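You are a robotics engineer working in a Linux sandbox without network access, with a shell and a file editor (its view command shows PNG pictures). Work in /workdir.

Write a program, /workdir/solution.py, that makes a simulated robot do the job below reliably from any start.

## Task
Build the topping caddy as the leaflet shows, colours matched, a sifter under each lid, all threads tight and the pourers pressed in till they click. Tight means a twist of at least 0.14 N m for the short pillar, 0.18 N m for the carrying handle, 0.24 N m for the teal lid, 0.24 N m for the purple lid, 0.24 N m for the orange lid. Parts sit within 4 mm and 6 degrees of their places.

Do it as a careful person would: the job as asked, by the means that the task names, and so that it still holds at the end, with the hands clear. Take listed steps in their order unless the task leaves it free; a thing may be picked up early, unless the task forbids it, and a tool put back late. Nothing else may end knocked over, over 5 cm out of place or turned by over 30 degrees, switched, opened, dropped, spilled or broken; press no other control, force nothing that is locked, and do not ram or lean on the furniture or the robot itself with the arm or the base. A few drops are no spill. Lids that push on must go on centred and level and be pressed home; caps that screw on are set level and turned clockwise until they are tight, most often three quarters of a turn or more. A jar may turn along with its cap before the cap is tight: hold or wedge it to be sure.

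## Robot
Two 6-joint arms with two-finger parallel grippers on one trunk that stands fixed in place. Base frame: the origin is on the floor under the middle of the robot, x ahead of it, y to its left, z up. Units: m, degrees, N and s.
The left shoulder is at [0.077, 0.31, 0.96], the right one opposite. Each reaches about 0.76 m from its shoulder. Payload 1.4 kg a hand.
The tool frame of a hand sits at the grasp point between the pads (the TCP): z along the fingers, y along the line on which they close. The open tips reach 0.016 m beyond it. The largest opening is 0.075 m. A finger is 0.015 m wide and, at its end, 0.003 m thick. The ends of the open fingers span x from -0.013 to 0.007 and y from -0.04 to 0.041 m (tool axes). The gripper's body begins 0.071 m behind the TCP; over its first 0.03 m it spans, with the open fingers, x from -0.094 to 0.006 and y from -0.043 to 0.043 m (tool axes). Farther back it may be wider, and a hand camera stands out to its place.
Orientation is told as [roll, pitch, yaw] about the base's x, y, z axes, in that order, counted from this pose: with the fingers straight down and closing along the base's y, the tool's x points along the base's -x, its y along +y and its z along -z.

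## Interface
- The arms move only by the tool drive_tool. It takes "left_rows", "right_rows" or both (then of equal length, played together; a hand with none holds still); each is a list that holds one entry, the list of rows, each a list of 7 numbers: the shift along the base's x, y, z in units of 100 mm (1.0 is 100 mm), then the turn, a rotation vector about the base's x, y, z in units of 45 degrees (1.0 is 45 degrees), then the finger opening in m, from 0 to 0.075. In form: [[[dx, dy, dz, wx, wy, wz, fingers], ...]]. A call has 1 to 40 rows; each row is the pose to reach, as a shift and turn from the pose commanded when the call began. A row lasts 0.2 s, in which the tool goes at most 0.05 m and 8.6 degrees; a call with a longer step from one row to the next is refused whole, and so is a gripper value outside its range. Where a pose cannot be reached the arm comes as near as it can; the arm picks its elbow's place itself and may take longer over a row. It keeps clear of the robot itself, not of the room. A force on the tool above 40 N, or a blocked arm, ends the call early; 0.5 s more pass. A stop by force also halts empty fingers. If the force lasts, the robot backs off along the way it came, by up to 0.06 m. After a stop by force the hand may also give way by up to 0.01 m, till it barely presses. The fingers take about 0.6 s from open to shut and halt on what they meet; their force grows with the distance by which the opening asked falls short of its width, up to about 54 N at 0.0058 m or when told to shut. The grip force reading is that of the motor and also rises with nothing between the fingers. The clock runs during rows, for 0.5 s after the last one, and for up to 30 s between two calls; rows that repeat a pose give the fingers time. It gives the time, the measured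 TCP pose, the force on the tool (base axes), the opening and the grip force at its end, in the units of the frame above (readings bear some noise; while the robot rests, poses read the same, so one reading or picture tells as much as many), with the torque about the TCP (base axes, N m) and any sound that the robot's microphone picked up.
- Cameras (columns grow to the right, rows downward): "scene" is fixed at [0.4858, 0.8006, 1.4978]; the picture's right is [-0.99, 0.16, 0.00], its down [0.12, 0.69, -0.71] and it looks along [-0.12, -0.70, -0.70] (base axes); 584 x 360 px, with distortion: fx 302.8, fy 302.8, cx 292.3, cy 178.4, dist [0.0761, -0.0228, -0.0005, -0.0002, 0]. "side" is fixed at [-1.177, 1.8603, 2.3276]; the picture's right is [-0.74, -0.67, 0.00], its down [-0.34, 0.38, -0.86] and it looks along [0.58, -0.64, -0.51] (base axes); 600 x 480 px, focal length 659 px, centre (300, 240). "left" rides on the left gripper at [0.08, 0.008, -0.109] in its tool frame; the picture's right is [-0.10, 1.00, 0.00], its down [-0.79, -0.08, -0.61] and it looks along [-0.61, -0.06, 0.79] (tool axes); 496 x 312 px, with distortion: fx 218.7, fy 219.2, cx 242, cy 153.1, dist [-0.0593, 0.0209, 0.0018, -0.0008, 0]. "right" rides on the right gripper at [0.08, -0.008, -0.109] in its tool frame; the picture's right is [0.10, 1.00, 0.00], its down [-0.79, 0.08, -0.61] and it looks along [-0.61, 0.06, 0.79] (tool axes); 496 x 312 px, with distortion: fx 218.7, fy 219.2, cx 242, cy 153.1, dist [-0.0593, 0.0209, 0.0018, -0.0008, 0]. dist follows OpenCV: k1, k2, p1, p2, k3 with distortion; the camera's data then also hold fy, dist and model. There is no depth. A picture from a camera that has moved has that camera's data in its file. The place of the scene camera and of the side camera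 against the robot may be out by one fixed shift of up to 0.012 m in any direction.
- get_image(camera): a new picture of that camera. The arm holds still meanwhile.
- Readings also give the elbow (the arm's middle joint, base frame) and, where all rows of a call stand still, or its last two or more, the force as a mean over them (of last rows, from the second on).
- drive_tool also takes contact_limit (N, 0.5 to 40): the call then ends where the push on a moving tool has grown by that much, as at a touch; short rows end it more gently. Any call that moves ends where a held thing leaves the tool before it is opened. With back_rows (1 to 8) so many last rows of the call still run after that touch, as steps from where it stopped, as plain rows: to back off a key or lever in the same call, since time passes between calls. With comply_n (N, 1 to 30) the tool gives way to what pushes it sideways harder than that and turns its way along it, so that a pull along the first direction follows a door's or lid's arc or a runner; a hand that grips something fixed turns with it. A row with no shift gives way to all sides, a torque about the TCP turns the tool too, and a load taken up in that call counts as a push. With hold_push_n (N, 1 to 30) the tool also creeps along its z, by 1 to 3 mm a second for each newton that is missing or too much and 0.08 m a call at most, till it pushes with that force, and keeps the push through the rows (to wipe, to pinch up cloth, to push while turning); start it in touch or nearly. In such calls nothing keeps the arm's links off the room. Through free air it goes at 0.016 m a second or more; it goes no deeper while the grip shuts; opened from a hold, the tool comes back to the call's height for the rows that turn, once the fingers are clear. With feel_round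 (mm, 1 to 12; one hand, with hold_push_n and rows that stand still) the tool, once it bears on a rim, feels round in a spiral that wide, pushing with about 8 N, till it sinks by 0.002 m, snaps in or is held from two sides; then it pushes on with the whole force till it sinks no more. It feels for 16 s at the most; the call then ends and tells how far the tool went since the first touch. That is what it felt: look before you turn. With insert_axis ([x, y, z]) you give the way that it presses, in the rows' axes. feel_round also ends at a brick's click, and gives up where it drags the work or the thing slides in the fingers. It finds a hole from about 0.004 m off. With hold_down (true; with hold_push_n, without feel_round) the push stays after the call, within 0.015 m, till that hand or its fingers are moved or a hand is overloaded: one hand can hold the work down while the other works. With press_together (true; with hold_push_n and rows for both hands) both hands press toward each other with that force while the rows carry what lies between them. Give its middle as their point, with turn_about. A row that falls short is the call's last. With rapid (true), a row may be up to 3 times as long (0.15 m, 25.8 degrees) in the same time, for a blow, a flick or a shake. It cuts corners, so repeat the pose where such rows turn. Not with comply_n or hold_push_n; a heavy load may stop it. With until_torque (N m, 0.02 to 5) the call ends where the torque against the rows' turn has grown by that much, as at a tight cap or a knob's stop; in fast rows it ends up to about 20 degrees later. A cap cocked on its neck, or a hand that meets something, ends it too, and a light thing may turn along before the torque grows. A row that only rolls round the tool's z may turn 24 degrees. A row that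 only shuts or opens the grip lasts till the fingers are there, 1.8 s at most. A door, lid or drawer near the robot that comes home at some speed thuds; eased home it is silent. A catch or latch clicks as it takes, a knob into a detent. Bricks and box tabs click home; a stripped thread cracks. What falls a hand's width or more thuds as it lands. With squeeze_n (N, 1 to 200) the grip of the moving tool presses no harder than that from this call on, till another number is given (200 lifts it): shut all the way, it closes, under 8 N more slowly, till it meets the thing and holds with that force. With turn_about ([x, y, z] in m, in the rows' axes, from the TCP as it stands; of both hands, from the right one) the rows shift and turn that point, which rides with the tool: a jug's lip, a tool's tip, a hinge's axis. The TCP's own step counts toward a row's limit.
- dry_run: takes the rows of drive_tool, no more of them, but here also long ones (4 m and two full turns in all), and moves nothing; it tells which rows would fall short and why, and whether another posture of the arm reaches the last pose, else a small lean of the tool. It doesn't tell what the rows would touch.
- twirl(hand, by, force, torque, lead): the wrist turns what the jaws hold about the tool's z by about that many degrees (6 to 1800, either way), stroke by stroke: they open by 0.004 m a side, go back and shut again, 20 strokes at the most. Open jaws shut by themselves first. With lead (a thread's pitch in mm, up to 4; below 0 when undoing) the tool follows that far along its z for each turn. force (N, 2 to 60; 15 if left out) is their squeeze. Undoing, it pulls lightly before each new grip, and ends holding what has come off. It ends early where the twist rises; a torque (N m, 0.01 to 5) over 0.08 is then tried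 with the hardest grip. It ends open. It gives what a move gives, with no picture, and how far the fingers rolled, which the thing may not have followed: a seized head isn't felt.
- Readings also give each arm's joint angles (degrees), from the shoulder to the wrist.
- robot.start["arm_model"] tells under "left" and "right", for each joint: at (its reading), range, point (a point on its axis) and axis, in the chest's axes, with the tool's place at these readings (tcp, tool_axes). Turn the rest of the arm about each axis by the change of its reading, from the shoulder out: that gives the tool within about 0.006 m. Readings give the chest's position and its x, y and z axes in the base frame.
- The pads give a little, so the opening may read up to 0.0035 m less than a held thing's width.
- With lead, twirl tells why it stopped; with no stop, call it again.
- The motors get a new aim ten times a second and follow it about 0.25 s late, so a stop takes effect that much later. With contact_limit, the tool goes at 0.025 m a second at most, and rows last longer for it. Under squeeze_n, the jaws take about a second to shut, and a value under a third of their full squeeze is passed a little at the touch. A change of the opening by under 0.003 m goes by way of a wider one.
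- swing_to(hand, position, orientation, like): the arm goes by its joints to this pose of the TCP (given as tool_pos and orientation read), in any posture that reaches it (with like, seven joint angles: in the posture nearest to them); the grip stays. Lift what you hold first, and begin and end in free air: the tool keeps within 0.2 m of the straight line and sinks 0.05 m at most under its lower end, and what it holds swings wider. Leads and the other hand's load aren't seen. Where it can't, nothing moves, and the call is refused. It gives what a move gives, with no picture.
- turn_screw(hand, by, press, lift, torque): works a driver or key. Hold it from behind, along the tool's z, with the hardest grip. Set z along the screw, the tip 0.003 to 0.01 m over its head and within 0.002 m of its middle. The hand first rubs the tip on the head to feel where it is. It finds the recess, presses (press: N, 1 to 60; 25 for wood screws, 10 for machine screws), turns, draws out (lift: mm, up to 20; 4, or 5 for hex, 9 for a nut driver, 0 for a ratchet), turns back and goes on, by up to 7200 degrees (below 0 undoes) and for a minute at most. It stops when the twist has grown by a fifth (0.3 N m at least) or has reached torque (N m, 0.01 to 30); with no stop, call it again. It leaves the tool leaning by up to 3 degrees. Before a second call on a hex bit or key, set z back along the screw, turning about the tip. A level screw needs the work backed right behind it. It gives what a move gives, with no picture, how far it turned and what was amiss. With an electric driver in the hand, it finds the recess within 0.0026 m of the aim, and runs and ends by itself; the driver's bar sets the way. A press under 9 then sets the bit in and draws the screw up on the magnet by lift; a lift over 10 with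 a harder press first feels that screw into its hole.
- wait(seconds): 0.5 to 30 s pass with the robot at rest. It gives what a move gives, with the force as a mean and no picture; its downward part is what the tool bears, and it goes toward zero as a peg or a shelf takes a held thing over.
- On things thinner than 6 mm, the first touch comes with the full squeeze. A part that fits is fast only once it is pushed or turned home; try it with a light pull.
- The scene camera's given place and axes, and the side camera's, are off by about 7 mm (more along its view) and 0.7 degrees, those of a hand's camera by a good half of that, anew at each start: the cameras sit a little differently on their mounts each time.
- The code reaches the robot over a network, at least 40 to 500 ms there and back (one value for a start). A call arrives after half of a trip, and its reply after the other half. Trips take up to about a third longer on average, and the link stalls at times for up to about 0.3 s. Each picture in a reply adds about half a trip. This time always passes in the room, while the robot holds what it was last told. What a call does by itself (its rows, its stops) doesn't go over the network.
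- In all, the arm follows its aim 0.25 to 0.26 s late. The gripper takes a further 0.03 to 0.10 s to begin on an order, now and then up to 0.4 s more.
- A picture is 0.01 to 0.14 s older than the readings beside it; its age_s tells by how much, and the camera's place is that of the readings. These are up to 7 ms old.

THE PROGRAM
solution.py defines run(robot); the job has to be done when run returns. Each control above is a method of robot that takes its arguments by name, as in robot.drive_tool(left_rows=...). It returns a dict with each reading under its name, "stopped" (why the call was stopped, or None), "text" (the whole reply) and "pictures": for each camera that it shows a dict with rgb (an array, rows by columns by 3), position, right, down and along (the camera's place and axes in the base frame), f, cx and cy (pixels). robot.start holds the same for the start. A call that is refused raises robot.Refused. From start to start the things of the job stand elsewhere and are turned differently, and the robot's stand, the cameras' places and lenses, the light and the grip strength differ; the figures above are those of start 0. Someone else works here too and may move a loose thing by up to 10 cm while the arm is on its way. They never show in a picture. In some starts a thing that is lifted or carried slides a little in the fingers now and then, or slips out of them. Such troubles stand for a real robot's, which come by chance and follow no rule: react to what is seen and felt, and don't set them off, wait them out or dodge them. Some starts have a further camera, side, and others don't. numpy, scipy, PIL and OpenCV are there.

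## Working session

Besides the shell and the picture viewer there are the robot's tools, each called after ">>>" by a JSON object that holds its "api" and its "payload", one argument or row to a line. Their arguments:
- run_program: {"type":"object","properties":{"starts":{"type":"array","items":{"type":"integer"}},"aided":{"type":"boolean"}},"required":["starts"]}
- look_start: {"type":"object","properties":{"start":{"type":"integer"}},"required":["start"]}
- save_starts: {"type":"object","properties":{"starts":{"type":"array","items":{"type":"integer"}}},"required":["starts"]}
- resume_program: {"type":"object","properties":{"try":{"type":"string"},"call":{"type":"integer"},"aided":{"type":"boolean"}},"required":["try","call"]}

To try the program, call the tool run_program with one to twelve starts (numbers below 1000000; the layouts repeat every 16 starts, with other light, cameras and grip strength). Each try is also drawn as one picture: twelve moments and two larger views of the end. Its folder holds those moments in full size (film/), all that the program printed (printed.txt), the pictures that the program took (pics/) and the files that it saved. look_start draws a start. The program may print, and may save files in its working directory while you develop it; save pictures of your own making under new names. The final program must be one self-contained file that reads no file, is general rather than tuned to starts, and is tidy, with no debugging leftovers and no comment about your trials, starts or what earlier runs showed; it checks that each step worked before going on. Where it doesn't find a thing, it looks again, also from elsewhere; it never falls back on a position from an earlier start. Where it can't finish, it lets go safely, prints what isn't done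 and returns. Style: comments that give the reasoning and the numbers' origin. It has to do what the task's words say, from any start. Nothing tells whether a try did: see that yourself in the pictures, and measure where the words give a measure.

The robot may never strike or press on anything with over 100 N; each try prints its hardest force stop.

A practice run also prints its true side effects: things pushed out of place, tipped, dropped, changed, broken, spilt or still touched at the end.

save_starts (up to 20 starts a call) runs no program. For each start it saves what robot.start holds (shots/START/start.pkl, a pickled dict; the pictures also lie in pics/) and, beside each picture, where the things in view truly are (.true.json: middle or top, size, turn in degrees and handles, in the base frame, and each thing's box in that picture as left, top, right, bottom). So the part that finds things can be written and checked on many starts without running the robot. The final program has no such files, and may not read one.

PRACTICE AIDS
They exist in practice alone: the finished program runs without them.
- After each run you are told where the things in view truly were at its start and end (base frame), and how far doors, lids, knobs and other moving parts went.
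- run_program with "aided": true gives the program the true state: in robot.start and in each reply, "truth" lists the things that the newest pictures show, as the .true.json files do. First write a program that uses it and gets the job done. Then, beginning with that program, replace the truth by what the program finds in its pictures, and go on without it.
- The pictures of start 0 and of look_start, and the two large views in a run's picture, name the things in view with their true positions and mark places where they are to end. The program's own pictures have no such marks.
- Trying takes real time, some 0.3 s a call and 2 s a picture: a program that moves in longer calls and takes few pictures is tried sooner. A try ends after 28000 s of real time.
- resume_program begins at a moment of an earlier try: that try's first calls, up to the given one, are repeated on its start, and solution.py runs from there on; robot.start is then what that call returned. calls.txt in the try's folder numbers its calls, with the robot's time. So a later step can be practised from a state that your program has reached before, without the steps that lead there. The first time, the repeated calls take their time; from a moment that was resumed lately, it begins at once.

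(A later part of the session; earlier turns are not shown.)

```bash
cd /workdir; cat src/c_belief.py src/d_arm.py
```

```text
# -------------------------------------------------------------------- belief
# One Kalman filter holds the errors of both arms, of the cameras' mounts and of every part's
# pose. A picture only tells where a part is relative to a camera; the filter shares that out.

class Belief:
    def __init__(self):
        self.cov = np.zeros((0, 0))
        self.owners = []

    def add(self, owner, sigma):
        n, m = len(self.cov), len(sigma)
        self.cov = np.pad(self.cov, (0, m))
        self.cov[n:, n:] = np.diag(np.square(sigma))
        self.owners.append(owner)
        return slice(n, n + m)

    def replace(self, slot, J, sigma):
        """The states in `slot` become J times the old state, plus fresh noise."""
        rows = J @ self.cov
        self.cov[slot, :], self.cov[:, slot] = rows, rows.T
        self.cov[slot, slot] = rows @ J.T + np.diag(np.square(sigma))

    def loosen(self, slot, sigma, axes=np.eye(3)):
        self.cov[slot, slot] += both(axes) @ np.diag(np.square(sigma)) @ both(axes).T

    def correct(self, J, before, found, after):
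        """J times the state had covariance `before`; it was `found`, with covariance `after`."""
        gain = np.linalg.solve(before, J @ self.cov).T
        self.cov -= gain @ (before - after) @ gain.T
        self.cov = (self.cov + self.cov.T) / 2
        step = gain @ found
        for owner in self.owners:
            owner.correct(step[owner.slot])

    def observe(self, J, found, sigma):
        """J times the state was measured as `found`, with independent errors `sigma`."""
        before = J @ self.cov @ J.T + 1e-14 * np.eye(len(J))
        gain = before @ np.linalg.inv(before + np.diag(np.square(sigma)))
        self.correct(J, before, gain @ found, before - gain @ before)


class Body:
    """Something with a pose in the room (`world`) that depends on the filter's state (`jacobian`)."""

    def relative_jacobian(self, other):
        if other is None:
            return self.jacobian()
        return self.jacobian() - lever(self.world()[:3, 3] - other.world()[:3, 3]) @ other.jacobian()


class Frame(Body):
    """An uncertain pose, relative to a parent frame or (parent None) to the room."""

    def __init__(self, belief, parent, local, sigma):
        self.belief, self.parent, self.local = belief, parent, local
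        self.slot = belief.add(self, sigma)

    def correct(self, step):
        self.local = nudged(self.local, step)

    def world(self):
        return self.parent.world() @ self.local if self.parent else self.local

    def jacobian(self):
        """How the pose in the room is nudged by each of the filter's states."""
        if self.parent:
            R = self.parent.world()[:3, :3]
            J = lever(R @ self.local[:3, 3]) @ self.parent.jacobian()
        else:
            R, J = np.eye(3), np.zeros((6, len(self.belief.cov)))
        J[:, self.slot] += both(R)
        return J

    def hand_over(self, parent, sigma):
        """From now on it rides with `parent`; the change may have disturbed it by `sigma`."""
        T = parent.world() if parent else np.eye(4)
        J = both(T[:3, :3].T) @ self.relative_jacobian(parent)
        self.parent, self.local = parent, inverse(T) @ self.world()
        self.belief.replace(self.slot, J, sigma)

    def put(self, parent, local, sigma):
        """Forgets what was known and takes it to be at `local`."""
        self.parent, self.local = parent, local
        self.belief.replace(self.slot, np.zeros((6, len(self.belief.cov))), sigma)


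class Part(Frame):
    def __init__(self, belief, name, shape, foot=TABLE):
        super().__init__(belief, None, pose(), np.zeros(6))
        self.name, self.shape = name, shape
        self.foot = foot        # the height at which it is laid out
        self.seat = None        # once it is built in
        self.known = False
        self.sightings = self.misses = 0

    def middle(self):
        return apply(self.world(), Z * self.shape.height / 2)

    def bottom(self):
        """The lowest of the parts that this one is built on, or itself."""
        return self.parent.bottom() if isinstance(self.parent, Part) else self

    def carrier(self):
        return self.bottom().parent



# ----------------------------------------------------------------------- arm

# Link sizes from robot.start['arm_model'].
SHOULDER, SHOULDER_OFFSET, UPPER_ARM, FOREARM, WRIST = np.array([0.06, 0.3, 0]), 0.02, 0.264, (0.245, 0.060), 0.074
WRIST_IN_TOOL = np.array([-0.044, 0, -0.1663])
GEAR = np.array([80, 80, 80, 10, 10, 10.0])     # N m/rad, from the lag of each joint under load
STRAIGHT = 34 * DEG     # with the elbow straighter than this, the hand strays from its readings by up to 15 mm
OPEN = 0.075
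# How the true arm differs from its readings, as (usual value, spread). Fitted to camera poses that
# were measured against the parts; this model leaves 0.4 mm and 0.06 degrees unexplained.
ZERO_ERRORS = np.zeros(6), np.array([1.2, 1, 1, 3, 2.5, 2.5]) * DEG
BENDING = np.array([0, .05, .01, .3, .6, 0]) * DEG, np.array([0, .03, .03, .2, .4, 0]) * DEG   # per N m of weight
REST = np.zeros(6), np.array([.06, .06, .08, .1, .1, .1]) * DEG     # new with each REST_RANGE of motion
STAND = np.r_[0, 0, 0, 0, -0.75 * DEG, 0], np.r_[13 * MM, 4 * MM, 4 * MM, 0.3 * DEG, 0.45 * DEG, 0]
REST_RANGE = 15 * DEG
SLACK = np.array([.12, .02, 0, .02, .05, .04]) * DEG    # a joint trails its motor by this much
FRICTION = np.array([.11, .25, .15, .12, .13, .15]) * DEG   # and the motor trails its command by this much
TURNOVER = 0.08 * DEG       # a smaller step back is not worth reversing a joint for


class Arm(Body):
    """Kinematics of one arm, with what is learned about how its readings err."""

    def __init__(self, belief, side, start):
        self.belief, self.side, self.sign = belief, side, 1 if side == 'left' else -1
        model = start['arm_model'][side]
        self.limits = np.array([r for r, axis in zip(model['range'], model['axis']) if length(axis)]) * DEG
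        self.shoulder = start['chest position'] + SHOULDER * [1, self.sign, 1]

        self.errors, sigma = np.hstack([ZERO_ERRORS, BENDING, REST, STAND])
        self.slot = belief.add(self, sigma)
        self.joints, self.slack = np.zeros(6), np.zeros(6)
        self.read(start)
        self.command = self.reading         # the pose that rows are counted from
        self.sense = np.zeros(6)            # from -1 to 1, the way that each joint last moved
        self.sag = np.zeros(6)              # how far the joints hang off their command, friction and load aside
        self.load = 0.0                     # the weight (N) that the hand bears
        self.aim = min(self.width, OPEN)
        self.held, self.pinch = None, 0.0   # the part that it carries, and how wide the fingers stood on it
        self.whites = []

        # The camera's reported place is the tool reading plus the mount, plus a fixed shift.
        picture = start['pictures'][side]
        axes = squared_up([picture[k] for k in ('right', 'down', 'along')])
        self.mount = pose([0.080, 0.0078 * self.sign, -0.1094], self.reading[:3, :3].T @ axes)
        self.camera_shift = picture['position'] - (self.reading @ self.mount)[:3, 3]
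        self.camera = Frame(belief, self, self.mount, np.zeros(6))
        belief.loosen(self.camera.slot, spread(2.5, 5, 0.3, 0.3), self.mount[:3, :3])

    def stand(self):
        return nudged(pose(self.shoulder), self.errors[18:])

    def chain(self, q):
        """Where the tool and the joints truly are at true joint angles q (..., 6)."""
        T, points, _ = self.ideal_chain(q)
        S = self.stand() @ pose(-self.shoulder)
        return S @ T, apply(S, points)

    def solve(self, T):
        """The true joint angles for true tool poses T (..., 4, 4)."""
        return self.ideal_solve(pose(self.shoulder) @ inverse(self.stand()) @ np.asarray(T))

    def ideal_chain(self, q):
        """Tool poses at joint angles q as the robot reckons them, with each joint's point and axis."""
        q1, q2, q3, q4, q5, q6 = np.moveaxis(q[..., None], -2, 0)
        bearing, fore, pitch = -self.sign * q1, q2 + q3 - np.pi / 2, q2 + q3 + q4 - np.pi

        def turn(a, b, angle):
            return np.cos(angle) * a + np.sin(angle) * b, np.cos(angle) * b - np.sin(angle) * a

        out, side = turn(X, Y, bearing)
        (up3, out3), (up4, out4) = turn(Z, out, fore), turn(Z, out, pitch)
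        side5, up5 = turn(side, up4, self.sign * (q5 - np.pi / 2))
        out6, side6 = turn(out4, side5, self.sign * q6)
        p2 = self.shoulder + SHOULDER_OFFSET * out
        p3 = p2 + UPPER_ARM * turn(Z, out, q2)[0]
        p4 = p3 + FOREARM[0] * out3 + FOREARM[1] * up3
        p5 = p4 - WRIST * up4
        T = np.zeros(q.shape[:-1] + (4, 4))
        T[..., :3, :3] = np.stack([-out6, side6, -up5], -1)
        T[..., :3, 3], T[..., 3, 3] = p5 - T[..., :3, :3] @ WRIST_IN_TOOL, 1
        return (T, np.stack([self.shoulder + 0 * out, p2, p3, p4, p5, p5], -2),
                np.stack([-self.sign * Z + 0 * out, side, side, side, self.sign * out4, self.sign * up5], -2))

    def forward(self, q):
        T, points, axes = self.ideal_chain(q)
        return T, np.vstack([np.cross(axes, T[:3, 3] - points).T, axes.T])

    def ideal_solve(self, T):
        """The reverse of `ideal_chain`, elbow up. Out of reach, the elbow is straight."""
        wrist = T[..., :3, 3] + T[..., :3, :3] @ WRIST_IN_TOOL - self.shoulder
        bearing = np.arctan2(wrist[..., 1], wrist[..., 0])
        c, s, R = np.cos(bearing)[..., None], np.sin(bearing)[..., None], T[..., :3, :3] @ FINGERS_DOWN
        out, side = c * R[..., 0, :] + s * R[..., 1, :], c * R[..., 1, :] - s * R[..., 0, :]
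        pitch = np.arctan2(out[..., 2], R[..., 2, 2])
        r = np.hypot(wrist[..., 0], wrist[..., 1]) + WRIST * np.sin(pitch) - SHOULDER_OFFSET
        z = wrist[..., 2] + WRIST * np.cos(pitch)
        fore = np.hypot(*FOREARM)
        bend = np.arccos(np.clip((r * r + z * z - UPPER_ARM ** 2 - fore ** 2) / (2 * UPPER_ARM * fore), -1, 1))
        q2 = np.arctan2(r, z) - np.arctan2(fore * np.sin(bend), UPPER_ARM + fore * np.cos(bend))
        q3 = bend + np.arctan2(FOREARM[1], FOREARM[0])
        return np.stack([-self.sign * bearing, q2, q3, pitch + np.pi - q2 - q3,
                         np.pi / 2 - self.sign * np.arcsin(np.clip(side[..., 2], -1, 1)),
                         self.sign * np.arctan2(side[..., 0], side[..., 1])], -1)

    def room(self, q):
        """How far true joint angles q, and their readings, are from a limit or a straight elbow."""
        low = np.maximum(self.limits[:, 0], np.r_[-np.inf, -np.inf, STRAIGHT, -np.inf, 10 * DEG, -np.inf])
        pair = np.stack([q, self.as_read(q)])
        return np.minimum(pair - low, self.limits[:, 1] - pair).min((0, -1))

    def error_terms(self, q):
        """True minus read joint angles are this matrix times the joints' errors."""
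        T, points, axes = self.ideal_chain(q)
        # Rough masses (kg) at the elbow, the wrist and the palm; the filter learns the scale.
        palm = T[..., :3, 3] + T[..., :3, :3] @ [-0.044, 0, -0.12]
        weight = sum((np.cross(at[..., None, :] - points, -9.8 * kg * Z) * axes).sum(-1) * (np.arange(6) < carriers)
                     for kg, at, carriers in ((1.2, points[..., 2, :], 2), (1.0, points[..., 3, :], 3), (1.0, palm, 6)))
        one = np.ones_like(q)
        return np.concatenate([one, weight, one], -1)[..., None, :] * np.tile(np.eye(6), 3)

    def as_read(self, q):
        """What the joints read when they truly stand at q."""
        return q - self.error_terms(q - self.errors[:6]) @ self.errors[:18] - self.slack

    def springs(self, q):
        """How far the joints at postures q give way per unit of force and torque about the TCP."""
        T, points, axes = self.chain(q)[0], *self.ideal_chain(q)[1:]
        return np.concatenate([np.cross(axes, T[..., None, :3, 3] - points), axes], -1) / GEAR[:, None]

    def commands(self, postures, wrench):
        """The poses to command so that the arm passes these true postures while the tool exerts `wrench`."""
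        senses = []
        for step in np.diff(postures, axis=0, prepend=self.posture()[None]):
            self.sense = np.clip(self.sense + step / TURNOVER, -1, 1)
            senses.append(self.sense)
        lead = (self.springs(postures) @ (wrench + np.r_[Z * self.load, 0, 0, 0])[..., None])[..., 0]
        return self.ideal_chain(self.as_read(postures) + self.slack + self.sag + (FRICTION + SLACK) * senses + lead)[0]

    def strain(self):
        """How far the joints are held back from their command by something other than friction and load."""
        return (self.ideal_solve(self.command) - self.joints - self.sag - FRICTION * self.sense
                - self.springs(self.posture())[:, 2] * self.load)

    def correct(self, step):
        self.errors = self.errors + step
        self.state = None

    def now(self):
        if self.state is None:
            terms = self.error_terms(self.joints)
            q = self.joints + terms @ self.errors[:18] + self.slack
            T = self.chain(q)[0]
            self.state = T, np.hstack([self.forward(q)[1] @ terms, lever(T[:3, 3] - self.shoulder)]), q
        return self.state

    def world(self):
        return self.now()[0]

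    def posture(self):
        return self.now()[2]

    def jacobian(self):
        J = np.zeros((6, len(self.belief.cov)))
        J[:, self.slot] = self.now()[1]
        return J

    def bearing(self, point):
        return np.arctan2(point[1] - self.shoulder[1], point[0] - self.shoulder[0])

    def read(self, reply):
        roll, pitch, yaw = np.array(reply[self.side + '_orientation']) * DEG
        self.width = reply[self.side + '_grip_width']
        self.note(pose(reply[self.side + '_tool_pos'], rot(Z * yaw) @ rot(Y * pitch) @ rot(X * roll) @ FINGERS_DOWN))

    def note(self, reading):
        """Takes a new tool reading. It is finer than the joint readings, so the joints follow from it."""
        q = self.ideal_solve(reading)
        self.slack = np.clip(self.slack - (q - self.joints), -SLACK, SLACK)
        keep = np.exp(-np.abs(q - self.joints).max() / REST_RANGE)
        if keep < 0.995:
            rest = slice(self.slot.start + 12, self.slot.start + 18)
            self.errors[12:18] *= keep
            self.belief.replace(rest, keep * np.eye(len(self.belief.cov))[rest], np.sqrt(1 - keep ** 2) * REST[1])
        self.reading, self.joints, self.state = reading, q, None

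    def note_way(self, commands):
        """The side from which each joint came to its end decides where its slack lies."""
        way = self.ideal_solve(np.array(commands))
        for q in way - way[-1]:
            self.slack = np.where(np.abs(q) > 1 * DEG, np.sign(q) * SLACK, self.slack)
        self.state = None

    def note_picture(self, picture):
        axes = squared_up([picture[k] for k in ('right', 'down', 'along')])
        self.note(pose(picture['position'] - self.camera_shift, axes) @ inverse(self.mount))
```

```bash
cd /workdir; cat src/e_view.py src/f_bench.py
```

```text
# -------------------------------------------------------------------- vision

# Hue (degrees), its tolerance and the least saturation of each paint, after white balance.
PAINTS = {'yellow': (44.5, 7, 0.50), 'red': (5, 9, 0.50), 'green': (97, 25, 0.30), 'orange': (23, 7, 0.58),
          'purple': (292, 25, 0.28), 'teal': (181, 20, 0.32), 'wood': (30, 7, 0.28), 'rim': (30, 9, 0.28)}
HOLE = MATERIALS.index('hole')


def ramp(x, zero, one):
    return np.clip((x - zero) / (one - zero), 0, 1)


def sample(image, uv):
    """Bilinear values of an image at pixel positions of shape (m, n, 2)."""
    pieces = np.array_split(uv.astype(np.float32), uv.shape[1] // 30000 + 1, 1)     # remap's size limit
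    return np.hstack([cv2.remap(image, p, None, cv2.INTER_LINEAR, borderMode=cv2.BORDER_REPLICATE) for p in pieces])


class Fit:
    """A model laid on a picture: how it had to be nudged, and how much of its outline agreed."""

    def __init__(self, nudge=None, before=None, after=None, matched=0, shown=0):
        self.nudge, self.before, self.after, self.matched, self.shown = nudge, before, after, matched, shown
        self.share = matched / max(shown, 1)

    def surprise(self):
        """The nudge, in standard deviations of what was expected."""
        return np.sqrt(self.nudge @ np.linalg.solve(self.before, self.nudge))


class View:
    """One picture, with the means to fit the parts' outlines to it."""

    def __init__(self, picture, camera, whites):
        self.camera = camera
        self.focal = np.array([picture['f'], picture['fy']])
        self.centre = np.array([picture['cx'], picture['cy']])
        self.lens = np.array(picture['dist'], float)
        rgb = picture['rgb'].astype(np.float32)
        self.size = np.array(rgb.shape[1::-1])
        # The bright, pale pixels are mostly the white bench. `whites` gathers them over a camera's pictures.
        value = rgb.max(2)
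        pale = (rgb.min(2) > 0.7 * value) & (value > np.percentile(value, 75))
        if pale.mean() > 0.05 or not whites:
            whites.append(np.median(rgb[pale], 0))
        self.rgb = rgb / np.median(whites, 0).astype(np.float32)
        self.soft = cv2.GaussianBlur(self.rgb, (0, 0), 1.2)
        self.hsv = cv2.split(cv2.cvtColor(cv2.GaussianBlur(self.rgb, (0, 0), 0.6), cv2.COLOR_RGB2HSV))
        # How much darker a pixel is than what lies round it, where that is so in every direction.
        grey = np.log(cv2.GaussianBlur(self.rgb.mean(2), (0, 0), 1.0) + 0.05)
        self.dip = np.min([cv2.morphologyEx(grey, cv2.MORPH_BLACKHAT, k.astype(np.uint8))
                           for k in (np.ones((1, 11)), np.ones((11, 1)), np.eye(9), np.eye(9)[::-1])], 0)
        self.maps = {}

    def likeness(self, material):
        """For each pixel, from 0 to 1, how well it could be that material."""
        if material not in self.maps:
            hue, saturation, value = self.hsv
            if material in PAINTS:
                middle, tolerance, least = PAINTS[material]
                like = ramp(np.abs(wrap(hue - middle, 360)), 1.6 * tolerance, 0.7 * tolerance)
                like *= ramp(saturation, least - 0.12, least) * ramp(value, 0.05, 0.12)
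                if material == 'wood':
                    like *= ramp(saturation, 0.68, 0.56)
            elif material == 'steel':
                like = ramp(saturation, 0.5, 0.3) * ramp(value, 0.3, 0.45)
            elif material == 'hole':
                like = ramp(self.dip, 0.01, 0.08) * ramp(cv2.GaussianBlur(saturation, (0, 0), 2), 0.45, 0.3)
            else:
                like = ramp(saturation, 0.4, 0.25) * ramp(value, 0.62, 0.45)
            self.maps[material] = like.astype(np.float32)
        return self.maps[material]

    def like_at(self, material, uv):
        like = np.zeros(uv.shape[:2], np.float32)
        for m in np.unique(material):
            like[material == m] = sample(self.likeness(MATERIALS[m]), uv[material == m])
        return like

    def pixels(self, P):
        """Where points in the room (..., 3) show, and which of them are in the picture."""
        C = self.camera.world()
        Q = (P - C[:3, 3]) @ C[:3, :3]
        xy = Q[..., :2] / np.maximum(Q[..., 2:], 1e-3)
        r2 = np.minimum((xy ** 2).sum(-1, keepdims=True), 4)
        k1, k2, p1, p2, k3 = self.lens
        gain, tangential = 1 + r2 * (k1 + r2 * (k2 + r2 * k3)), np.array([p2, p1])
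        uv = self.centre + self.focal * (xy * (gain + 2 * xy @ tangential[:, None]) + tangential * r2)
        return uv, (Q[..., 2] > 0.02) & (r2[..., 0] < 4) & ((uv > 3) & (uv < self.size - 4)).all(-1)

    def project(self, P):
        """As `pixels`, with the derivatives of the pixels by the points in between."""
        uv, inside = self.pixels(P)
        return uv, np.stack([self.pixels(P + 1e-5 * axis)[0] - uv for axis in (X, Y, Z)], 2) / 1e-5, inside

    def rays(self, step):
        """A grid of pixels and their directions in the room."""
        uv = np.mgrid[2:self.size[0] - 2:step, 2:self.size[1] - 2:step].reshape(2, -1).T.astype(float)
        xy = cv2.undistortPoints((uv - self.centre)[:, None] / self.focal, np.eye(3), self.lens)[:, 0]
        return uv, unit(np.c_[xy, np.ones(len(xy))]) @ self.camera.world()[:3, :3].T

    def edge_score(self, at, normal, material):
        """From 0 to 1, how well the pixels `at` (n, m, 2) could be the edge of that material (n)."""
        inner, outer = at - 2 * normal, at + 2 * normal
        contrast = np.linalg.norm(sample(self.soft, inner) - sample(self.soft, outer), axis=2)
        score = contrast / (contrast + 0.15) * self.like_at(material, inner)
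        if (material == HOLE).any():
            score[material == HOLE] = 3 * sample(self.likeness('hole'), at[material == HOLE])
        return score * ((at > 0) & (at < self.size)).all(2)

    def guesses(self, shape, foot, free, screens):
        """Rough poses, best first, at which a part could stand. `free` tells where there is room for it."""
        eye = self.camera.world()[:3, 3]
        uv, rays = self.rays(5 if shape.radius > 0.1 else 1 if shape is SIFTER else 2)
        P = eye + rays * (foot + shape.anchor - eye[2]) / np.minimum(rays[:, 2:], -0.2)
        like = self.likeness(shape.material)
        if shape.material == 'steel':       # as pale as the bench, but not as even
            like = like * (cv2.blur(np.abs(cv2.Laplacian(self.soft[..., 1], -1)), (9, 9)) > 0.004)
        near = np.linalg.norm(P - eye, axis=1) < 0.25 + 5 * shape.size       # farther off it is too small to be sure of
        keep = near & (rays[:, 2] < -0.3) & (sample(like if shape is SIFTER else cv2.blur(like, (5, 5)), uv[None])[0] > 0.4)
        keep[keep] = free(P[keep]) & ~hidden(screens, eye, P[keep])
        P = P[keep] - Z * shape.anchor
        if not len(P):
            return []
        score, yaw = (self.probe_scores if shape.probes else self.round_scores)(shape, P)
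        found = []
        while len(found) < 4 and score.max() > (0.55 if shape.probes else 0.2):
            i = np.argmax(score)
            found.append(upright(P[i], yaw[i]))
            score[np.linalg.norm(P - P[i], axis=1) < min(0.8 * shape.radius, 0.03)] = 0
        return found

    def probe_scores(self, shape, P):
        """Scores each place by the colours at the shape's probes, for the best of all turns."""
        yaws = np.arange(0, shape.symmetry, 7.5 * DEG)
        score = np.zeros((len(yaws), len(P)))
        for point, material, wanted in shape.probes:
            uv, inside = self.pixels(P + np.array([rot(Z * a) @ point for a in yaws])[:, None])
            score += inside * (1 - np.abs(wanted - sample(self.likeness(material), uv))) / len(shape.probes)
        return score.max(0), yaws[score.argmax(0)]

    def round_scores(self, shape, P):
        """Scores each place by the outline, which for a round part depends on the distance alone."""
        eye = self.camera.world()[:3, 3]
        far, yaw = np.hypot(*(P - eye)[:, :2].T), np.arctan2(*(P - eye)[:, 1::-1].T)
        score, ring = np.zeros(len(P)), np.round(far / 0.04)
        for r in np.unique(ring):
            i = ring == r
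            edges = shape.edges(np.array([-far[i].mean(), 0, eye[2] - P[0, 2]]))
            points, _, outward, material = (a[::len(a) // 36 + 1] for a in edges)
            if not len(points):
                continue
            c, s = np.cos(yaw[i])[:, None], np.sin(yaw[i])[:, None]
            at, beyond = (self.pixels(P[i] + Q[:, None, :1] * (c * X + s * Y) + Q[:, None, 1:2] * (c * Y - s * X)
                                      + Q[:, None, 2:] * Z)[0] for Q in (points, points + 1e-3 * outward))
            score[i] = self.edge_score(at, unit(beyond - at), material).mean(0)
        return score, yaw

    def outline(self, edges, T, screens):
        """The visible edge samples of a model at pose T: pixels, normals, motion per nudge, materials."""
        P, tangent, outward, material = edges(apply(inverse(T), self.camera.world()[:3, 3]))
        P = apply(T, P)
        uv, slope, keep = self.project(P)
        keep[keep] = ~hidden(screens, self.camera.world()[:3, 3], P[keep])
        along = np.einsum('nij,nj->ni', slope, tangent @ T[:3, :3].T)
        # Samples that crowd closer than 2.5 pixels would only repeat each other.
        density = np.minimum(1, np.linalg.norm(along, axis=1) * EDGE_STEP / 2.5)
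        keep &= np.diff(np.floor(np.cumsum(density)), prepend=0) > 0
        P, uv, slope, along, outward = P[keep], uv[keep], slope[keep], unit(along[keep]), outward[keep]
        normal = along[:, ::-1] * [1, -1]
        normal *= np.sign(np.einsum('ni,nij,nj->n', normal, slope, outward @ T[:3, :3].T))[:, None]
        motion = np.concatenate([slope, np.cross((P - T[:3, 3])[:, None], slope)], 2)
        self.points = apply(inverse(T), P), tangent[keep]  # DEV
        return uv, normal, motion, material[keep]

    def search(self, outline, cov):
        """The likeliest nudge within `cov`, by random trials that close in on the best so far."""
        pick = slice(None, None, len(outline[0]) // 120 + 1)
        uv, normal, motion, material = (a[pick] for a in outline)
        root = np.linalg.cholesky(cov)
        random = np.random.default_rng(0)
        best = np.zeros(6)
        for count, width in ((1500, 1.3), (400, 0.6), (300, 0.35), (200, 0.2), (200, 0.1)):
            trials = best + width * random.normal(size=(count, 6)) * (np.arange(count) > 0)[:, None]
            at = uv[:, None] + np.einsum('nij,mj->nmi', motion @ root, trials)
            score = self.edge_score(at, normal[:, None], material).mean(0)
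            best = trials[np.argmax(score - 0.002 * (trials ** 2).sum(1))]
        return root @ best

    def edge_offsets(self, outline, reach):
        """For each sample, how far along its normal the picture's edge lies, and how clear that is."""
        uv, normal, _, material = outline
        s = np.arange(-reach - 2.5, reach + 2.6, 0.5)
        at = uv[:, None] + s[:, None] * normal[:, None]
        along = normal[:, None, ::-1] * [1, -1]
        colours = sum(sample(self.rgb, at + k * along) for k in (-0.8, 0, 0.8)) / 3
        step = np.linalg.norm(colours[:, 4:] - colours[:, :-4], axis=2)[:, 2:-2]
        like, dots = self.like_at(material, at[:, 1:-9]), material == HOLE
        if dots.any():      # for these it is the darkest place that counts
            dark = -cv2.GaussianBlur(colours[dots].mean(2), (0, 0), 2, sigmaY=0.01)[:, 4:-4]
            step[dots], like[dots] = 0.3 + dark - dark.min(1, keepdims=True), sample(self.likeness('hole'), at[dots, 5:-5])
        before, here, after = step[:, :-2], step[:, 1:-1], step[:, 2:]
        s = s[5:-5]
        clear = (here >= before) & (here > after) & (here > 0.035)
        clear = clear * here / (here + 0.12) * like
        i, k = np.arange(len(uv)), np.argmax(clear * np.exp(-0.5 * (1.3 * s / reach) ** 2), 1)
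        peak = 0.5 * (before - after)[i, k] / np.minimum((before - 2 * here + after)[i, k], -1e-6)
        return s[k] + 0.5 * np.clip(peak, -1, 1), clear[i, k]

    def bias(self, T, size):
        """Shading and rounded corners bias any one view. An outline is off by a quarter pixel, and the model
        by 0.3 mm; the distance, which follows from the size in the picture, suffers most (6 mm for a lid)."""
        ray = T[:3, 3] - self.camera.world()[:3, 3]
        across = 0.001 * length(ray)
        scale = (0.3 * MM + across) / size * (1 + (40 * MM / size) ** 2)
        cov = np.diag(np.square([across] * 3 + [scale / 2] * 3))
        cov[:3, :3] += np.outer(ray, ray) * scale ** 2
        return cov

    def fit(self, edges, size, T, cov, screens):
        """Lays a model on the picture. T is where it is expected, `cov` how far that may be off."""
        cov = cov + self.bias(T, size)
        outline = self.outline(edges, T, screens)
        if len(outline[0]) < 10:
            return Fit()
        across = np.einsum('ni,nij->nj', outline[1], outline[2])
        d = np.zeros(7)     # the nudge, and a swelling of the whole outline in pixels
        if np.sqrt(((across @ cov) * across).sum(1).mean()) > 1.2:
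            d[:6] = self.search(outline, cov)
        prior = np.linalg.inv(np.pad(cov, (0, 1)) + np.diag([0] * 6 + [0.15 ** 2]))
        for reach in (4, 2.5, 2):
            outline = self.outline(edges, nudged(T, d), screens)
            if len(outline[0]) < 10:
                return Fit()
            offset, clear = self.edge_offsets(outline, reach)
            A = np.c_[np.einsum('ni,nij->nj', outline[1], outline[2]), np.ones(len(offset))]
            target = offset + A[:, :6] @ d[:6]
            for scale in (reach / 2, reach / 3, reach / 4, reach / 4):
                weight = clear / (1 + ((target - A @ d) / scale) ** 2) ** 2 / 0.3 ** 2
                information = prior + (A.T * weight) @ A
                d = np.linalg.solve(information, (A.T * weight) @ target)
        matched = (np.abs(target - A @ d) < 1) & (clear > 0.12)
        if (outline[3] == HOLE).sum() >= 16:    # the dots are sure, while the steel's outline comes and goes
            matched = matched[outline[3] == HOLE]
        return Fit(d[:6], cov, np.linalg.inv(information)[:6, :6], int(matched.sum()), len(matched))


def hidden(screens, eye, P):
    """Which points lie behind one of the screens: (solid, inverse pose, centre, size, margin)."""
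    out = np.zeros(len(P), bool)
    ray = P - eye
    for solid, back, centre, size, margin in screens:
        t = np.clip(ray @ (centre - eye) / (ray ** 2).sum(1), 0, 1)
        near = ~out & (((eye + t[:, None] * ray - centre) ** 2).sum(1) < (size + margin) ** 2)
        if near.any():
            out[near] = solid.hides(apply(back, eye), apply(back, P[near]), margin)
    return out



# --------------------------------------------------------------------- bench

RACK_FLOOR = TABLE + 6 * MM
RACK = Shape('rack', 140, 20, None, 0, [box((-136, 136), (-21, 21), (0, 20))], 180)
LEAFLET = Hull([(x, y, z) for y in (40, 600) for x, z in ((735, 740), (1000, 740), (885, 1040), (1000, 1040))], 100)
LOOSE = spread(25, 0.3, 0.2, 12)    # a part at rest whose place is not known yet


class Bench:
    """What is known of the parts and the arms, kept up to date by looking."""

    def __init__(self, robot):
        self.robot, self.belief = robot, Belief()
        self.arms = self.left, self.right = [Arm(self.belief, side, robot.start) for side in ('left', 'right')]

        def parts(kind, colours, shape, foot=TABLE):
            return {c: Part(self.belief, f'{c} {kind}', shape(c), foot) for c in colours}

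        self.base, self.plate = Part(self.belief, 'base', BASE), Part(self.belief, 'plate', PLATE)
        self.pillar, self.handle = Part(self.belief, 'pillar', PILLAR), Part(self.belief, 'handle', HANDLE, RACK_FLOOR)
        self.cruets, self.pourers = parts('cruet', OILS, cruet_shape), parts('pourer', OILS, pourer_shape, RACK_FLOOR)
        self.shakers, self.lids = parts('shaker', SPICES, shaker_shape), parts('lid', SPICES, lid_shape)
        self.sifters = [Part(self.belief, f'sifter {i}', SIFTER) for i in (1, 2, 3)]
        self.rack = Part(self.belief, 'rack', RACK)
        self.trial = Frame(self.belief, None, pose(), np.zeros(6))
        # Large and clear things come first: once found, they cannot be mistaken for the others.
        self.parts = [self.base, self.plate, *self.cruets.values(), *self.shakers.values(), self.handle,
                      *self.lids.values(), *self.pourers.values(), *self.sifters, self.pillar]

    def other(self, arm):
        return self.right if arm is self.left else self.left

    def things(self):
        return [p for p in self.parts + [self.rack] if p.bottom().known]

    def missing(self):
        return [p for p in self.parts if not p.known]

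    def covariance(self, frame, other):
        J = frame.relative_jacobian(other)
        return J @ self.belief.cov @ J.T

    def screens(self, arm):
        """All that may hide something from this arm's camera, by its owner."""
        def screen(solid, T, margin):
            return solid, inverse(T), apply(T, solid.centre), solid.size, margin

        screens = {p: [screen(p.shape, p.world(), 0.7 * MM)] for p in self.things()}
        for hand in self.arms:
            margin = (1.5 if hand is arm else 4) * MM
            screens[hand] = [screen(s, hand.world() @ T, margin) for s, T in hand_solids(hand.side, hand.width)
                             if hand is not arm or s is not CAMERA_HULL]
        return screens

    def snap(self, arm):
        picture = self.robot.get_image(camera=arm.side)['pictures'][arm.side]
        arm.note_picture(picture)
        view = View(picture, arm.camera, arm.whites)
        view.screens = self.screens(arm)
        return view

    def lay_on(self, view, part):
        """Fits a part's outline to the picture, without believing it yet."""
        screens = [s for owner, group in view.screens.items() if owner is not part for s in group]
        return view.fit(part.shape.edges, part.shape.size, part.world(), self.covariance(part, view.camera), screens)

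    def believe(self, view, frame, fit):
        self.belief.correct(frame.relative_jacobian(view.camera), fit.before, fit.nudge, fit.after)
        view.screens = self.screens(view.camera.parent)

    def measure_mount(self, arm, view):
        """The fingers are a known shape at a known place, so they tell how the camera sits."""
        edges = finger_edges(arm.width)
        fit = view.fit(lambda eye: edges, 0.1, arm.world(), self.covariance(arm, arm.camera), [])
        if fit.share > 0.6:
            self.believe(view, arm, fit)

    def measure(self, view, part):
        """True if the part is where it was expected, False if it is not, None if the picture cannot tell."""
        fit, enough = self.lay_on(view, part), part.shape.sure - 0.15
        if fit.share > enough and fit.surprise() < 5 and length(fit.nudge[3:5]) > 1.5 * DEG:
            # The filter is linear: after a large step it must start again from where it has got to.
            self.believe(view, part, Fit(fit.nudge, fit.before, fit.before))
            fit = self.lay_on(view, part)
        self.note('measure', view, part, fit)  # DEV
        if fit.shown < 15:
            return None
        if fit.share > enough and fit.surprise() < 5:
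            self.believe(view, part, fit)
            return True
        return False if fit.share < enough - 0.15 or fit.surprise() >= 5 else None

    def free_for(self, part):
        """A test of which places on the bench have room for this part."""
        others = [(p.shape, inverse(p.world())) for p in self.things()
                  if p is not part and p.parent is None and (p is not self.rack or part.foot == TABLE)]

        def free(P):
            ok = (P[:, 0] > 0.27) & (P[:, 0] < 0.81) & (np.abs(P[:, 1]) < 0.65) & (LEAFLET.distance(P) > 20 * MM)
            for shape, back in others:
                ok &= shape.footprint(apply(back, P)) > min(part.shape.radius, 0.08) - 8 * MM
            return ok
        return free

    def find(self, view, part):
        """Searches the whole picture for a part that stands somewhere on the bench."""
        shape, best = part.shape, None
        screens = [s for owner, group in view.screens.items() if owner is not part for s in group]
        turns = (-20 * DEG, 0, 20 * DEG) if shape is PILLAR else (0,)
        for guess in view.guesses(shape, part.foot, self.free_for(part), screens):
            # The guess is a place in the picture, so it is the camera's height and tilt that are in doubt.
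            self.trial.put(None, guess, LOOSE)
            cov = self.covariance(self.trial, view.camera)
            ray = unit(guess[:3, 3] + Z * shape.anchor - view.camera.world()[:3, 3])
            H = np.c_[np.eye(3) - np.outer(ray, ray), np.zeros((3, 3))]
            cov -= cov @ H.T @ np.linalg.solve(H @ cov @ H.T + (0.002 + shape.radius / 25) ** 2 * np.eye(3), H @ cov)
            for turn in turns:
                T = turned(guess, guess[:3, 3], Z * turn)
                fit = view.fit(shape.edges, shape.size, T, cov, screens)
                whole = len(view.outline(shape.edges, T, [])[0])
                self.note('guess', view, part, fit, T)  # DEV
                if (fit.share > shape.sure and fit.matched > max(20, 0 if shape is SIFTER else 0.4 * whole)
                        and (not best or fit.share > best[0].share)):
                    best = fit, T
        if best:
            part.put(None, best[1], LOOSE)
            part.sightings, part.misses = 1, 0
            self.believe_found(view, part, best[0])
        return bool(best)

    def place_rack(self):
        """The rack is fixed, and runs under the four parts that stand in it."""
        racked = [self.handle, *self.pourers.values()]
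        if not self.rack.known and all(p.known and p.sightings > 1 for p in racked):
            P = np.array([p.world()[:3, 3] for p in racked])
            run = np.linalg.svd(P - P.mean(0))[2][0]
            self.rack.put(None, upright(np.r_[P.mean(0)[:2], TABLE], np.arctan2(run[1], run[0])), np.zeros(6))
            self.rack.known = True

    def believe_found(self, view, part, fit):
        """The fit began from a narrower guess than the filter's: only what the picture added counts."""
        added = np.linalg.inv(fit.after) - np.linalg.inv(fit.before)
        before = self.covariance(part, view.camera) + view.bias(part.world(), part.shape.size)
        after = np.linalg.inv(np.linalg.inv(before) + added)
        part.known = True
        self.believe(view, part, Fit(after @ np.linalg.solve(fit.after, fit.nudge), before, after))

    def lookalikes(self, part):
        """The larger parts of which a piece could be taken for this one."""
        larger = [self.base] + [jars[c] for jars, tops in ((self.cruets, self.pourers), (self.shakers, self.lids))
                                for c in tops if tops[c] is part]
        return [p for p in larger if p is not part]

    def look(self, arm, first=()):
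        """Takes a picture and brings all in it up to date. Gives what `measure` told of each part."""
        view = self.snap(arm)
        if not arm.held and np.trace(self.covariance(arm, arm.camera)[:3, :3]) > (0.3 * MM) ** 2:
            self.measure_mount(arm, view)
        seen = {}
        for part in sorted((p for p in self.parts if p.bottom().known), key=lambda p: p in first):
            if part in first or view.pixels(part.middle())[1] and length(part.middle() - view.camera.world()[:3, 3]) < 0.5:
                seen[part] = self.measure(view, part)
        for part, verdict in seen.items():
            if verdict is not None:
                part.sightings, part.misses = part.sightings + verdict, 0 if verdict else part.misses + 1
            if part.parent is None and part.misses > min(part.sightings - 1, 2):
                part.known = False      # it was moved, or something else was taken for it
        for part in self.missing():
            if all(p.known for p in self.lookalikes(part)) and self.find(view, part):
                seen[part] = True
        self.place_rack()
        self.note('look', view, seen)  # DEV
        return seen

    def note(self, *what):  # DEV
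        pass  # DEV
```

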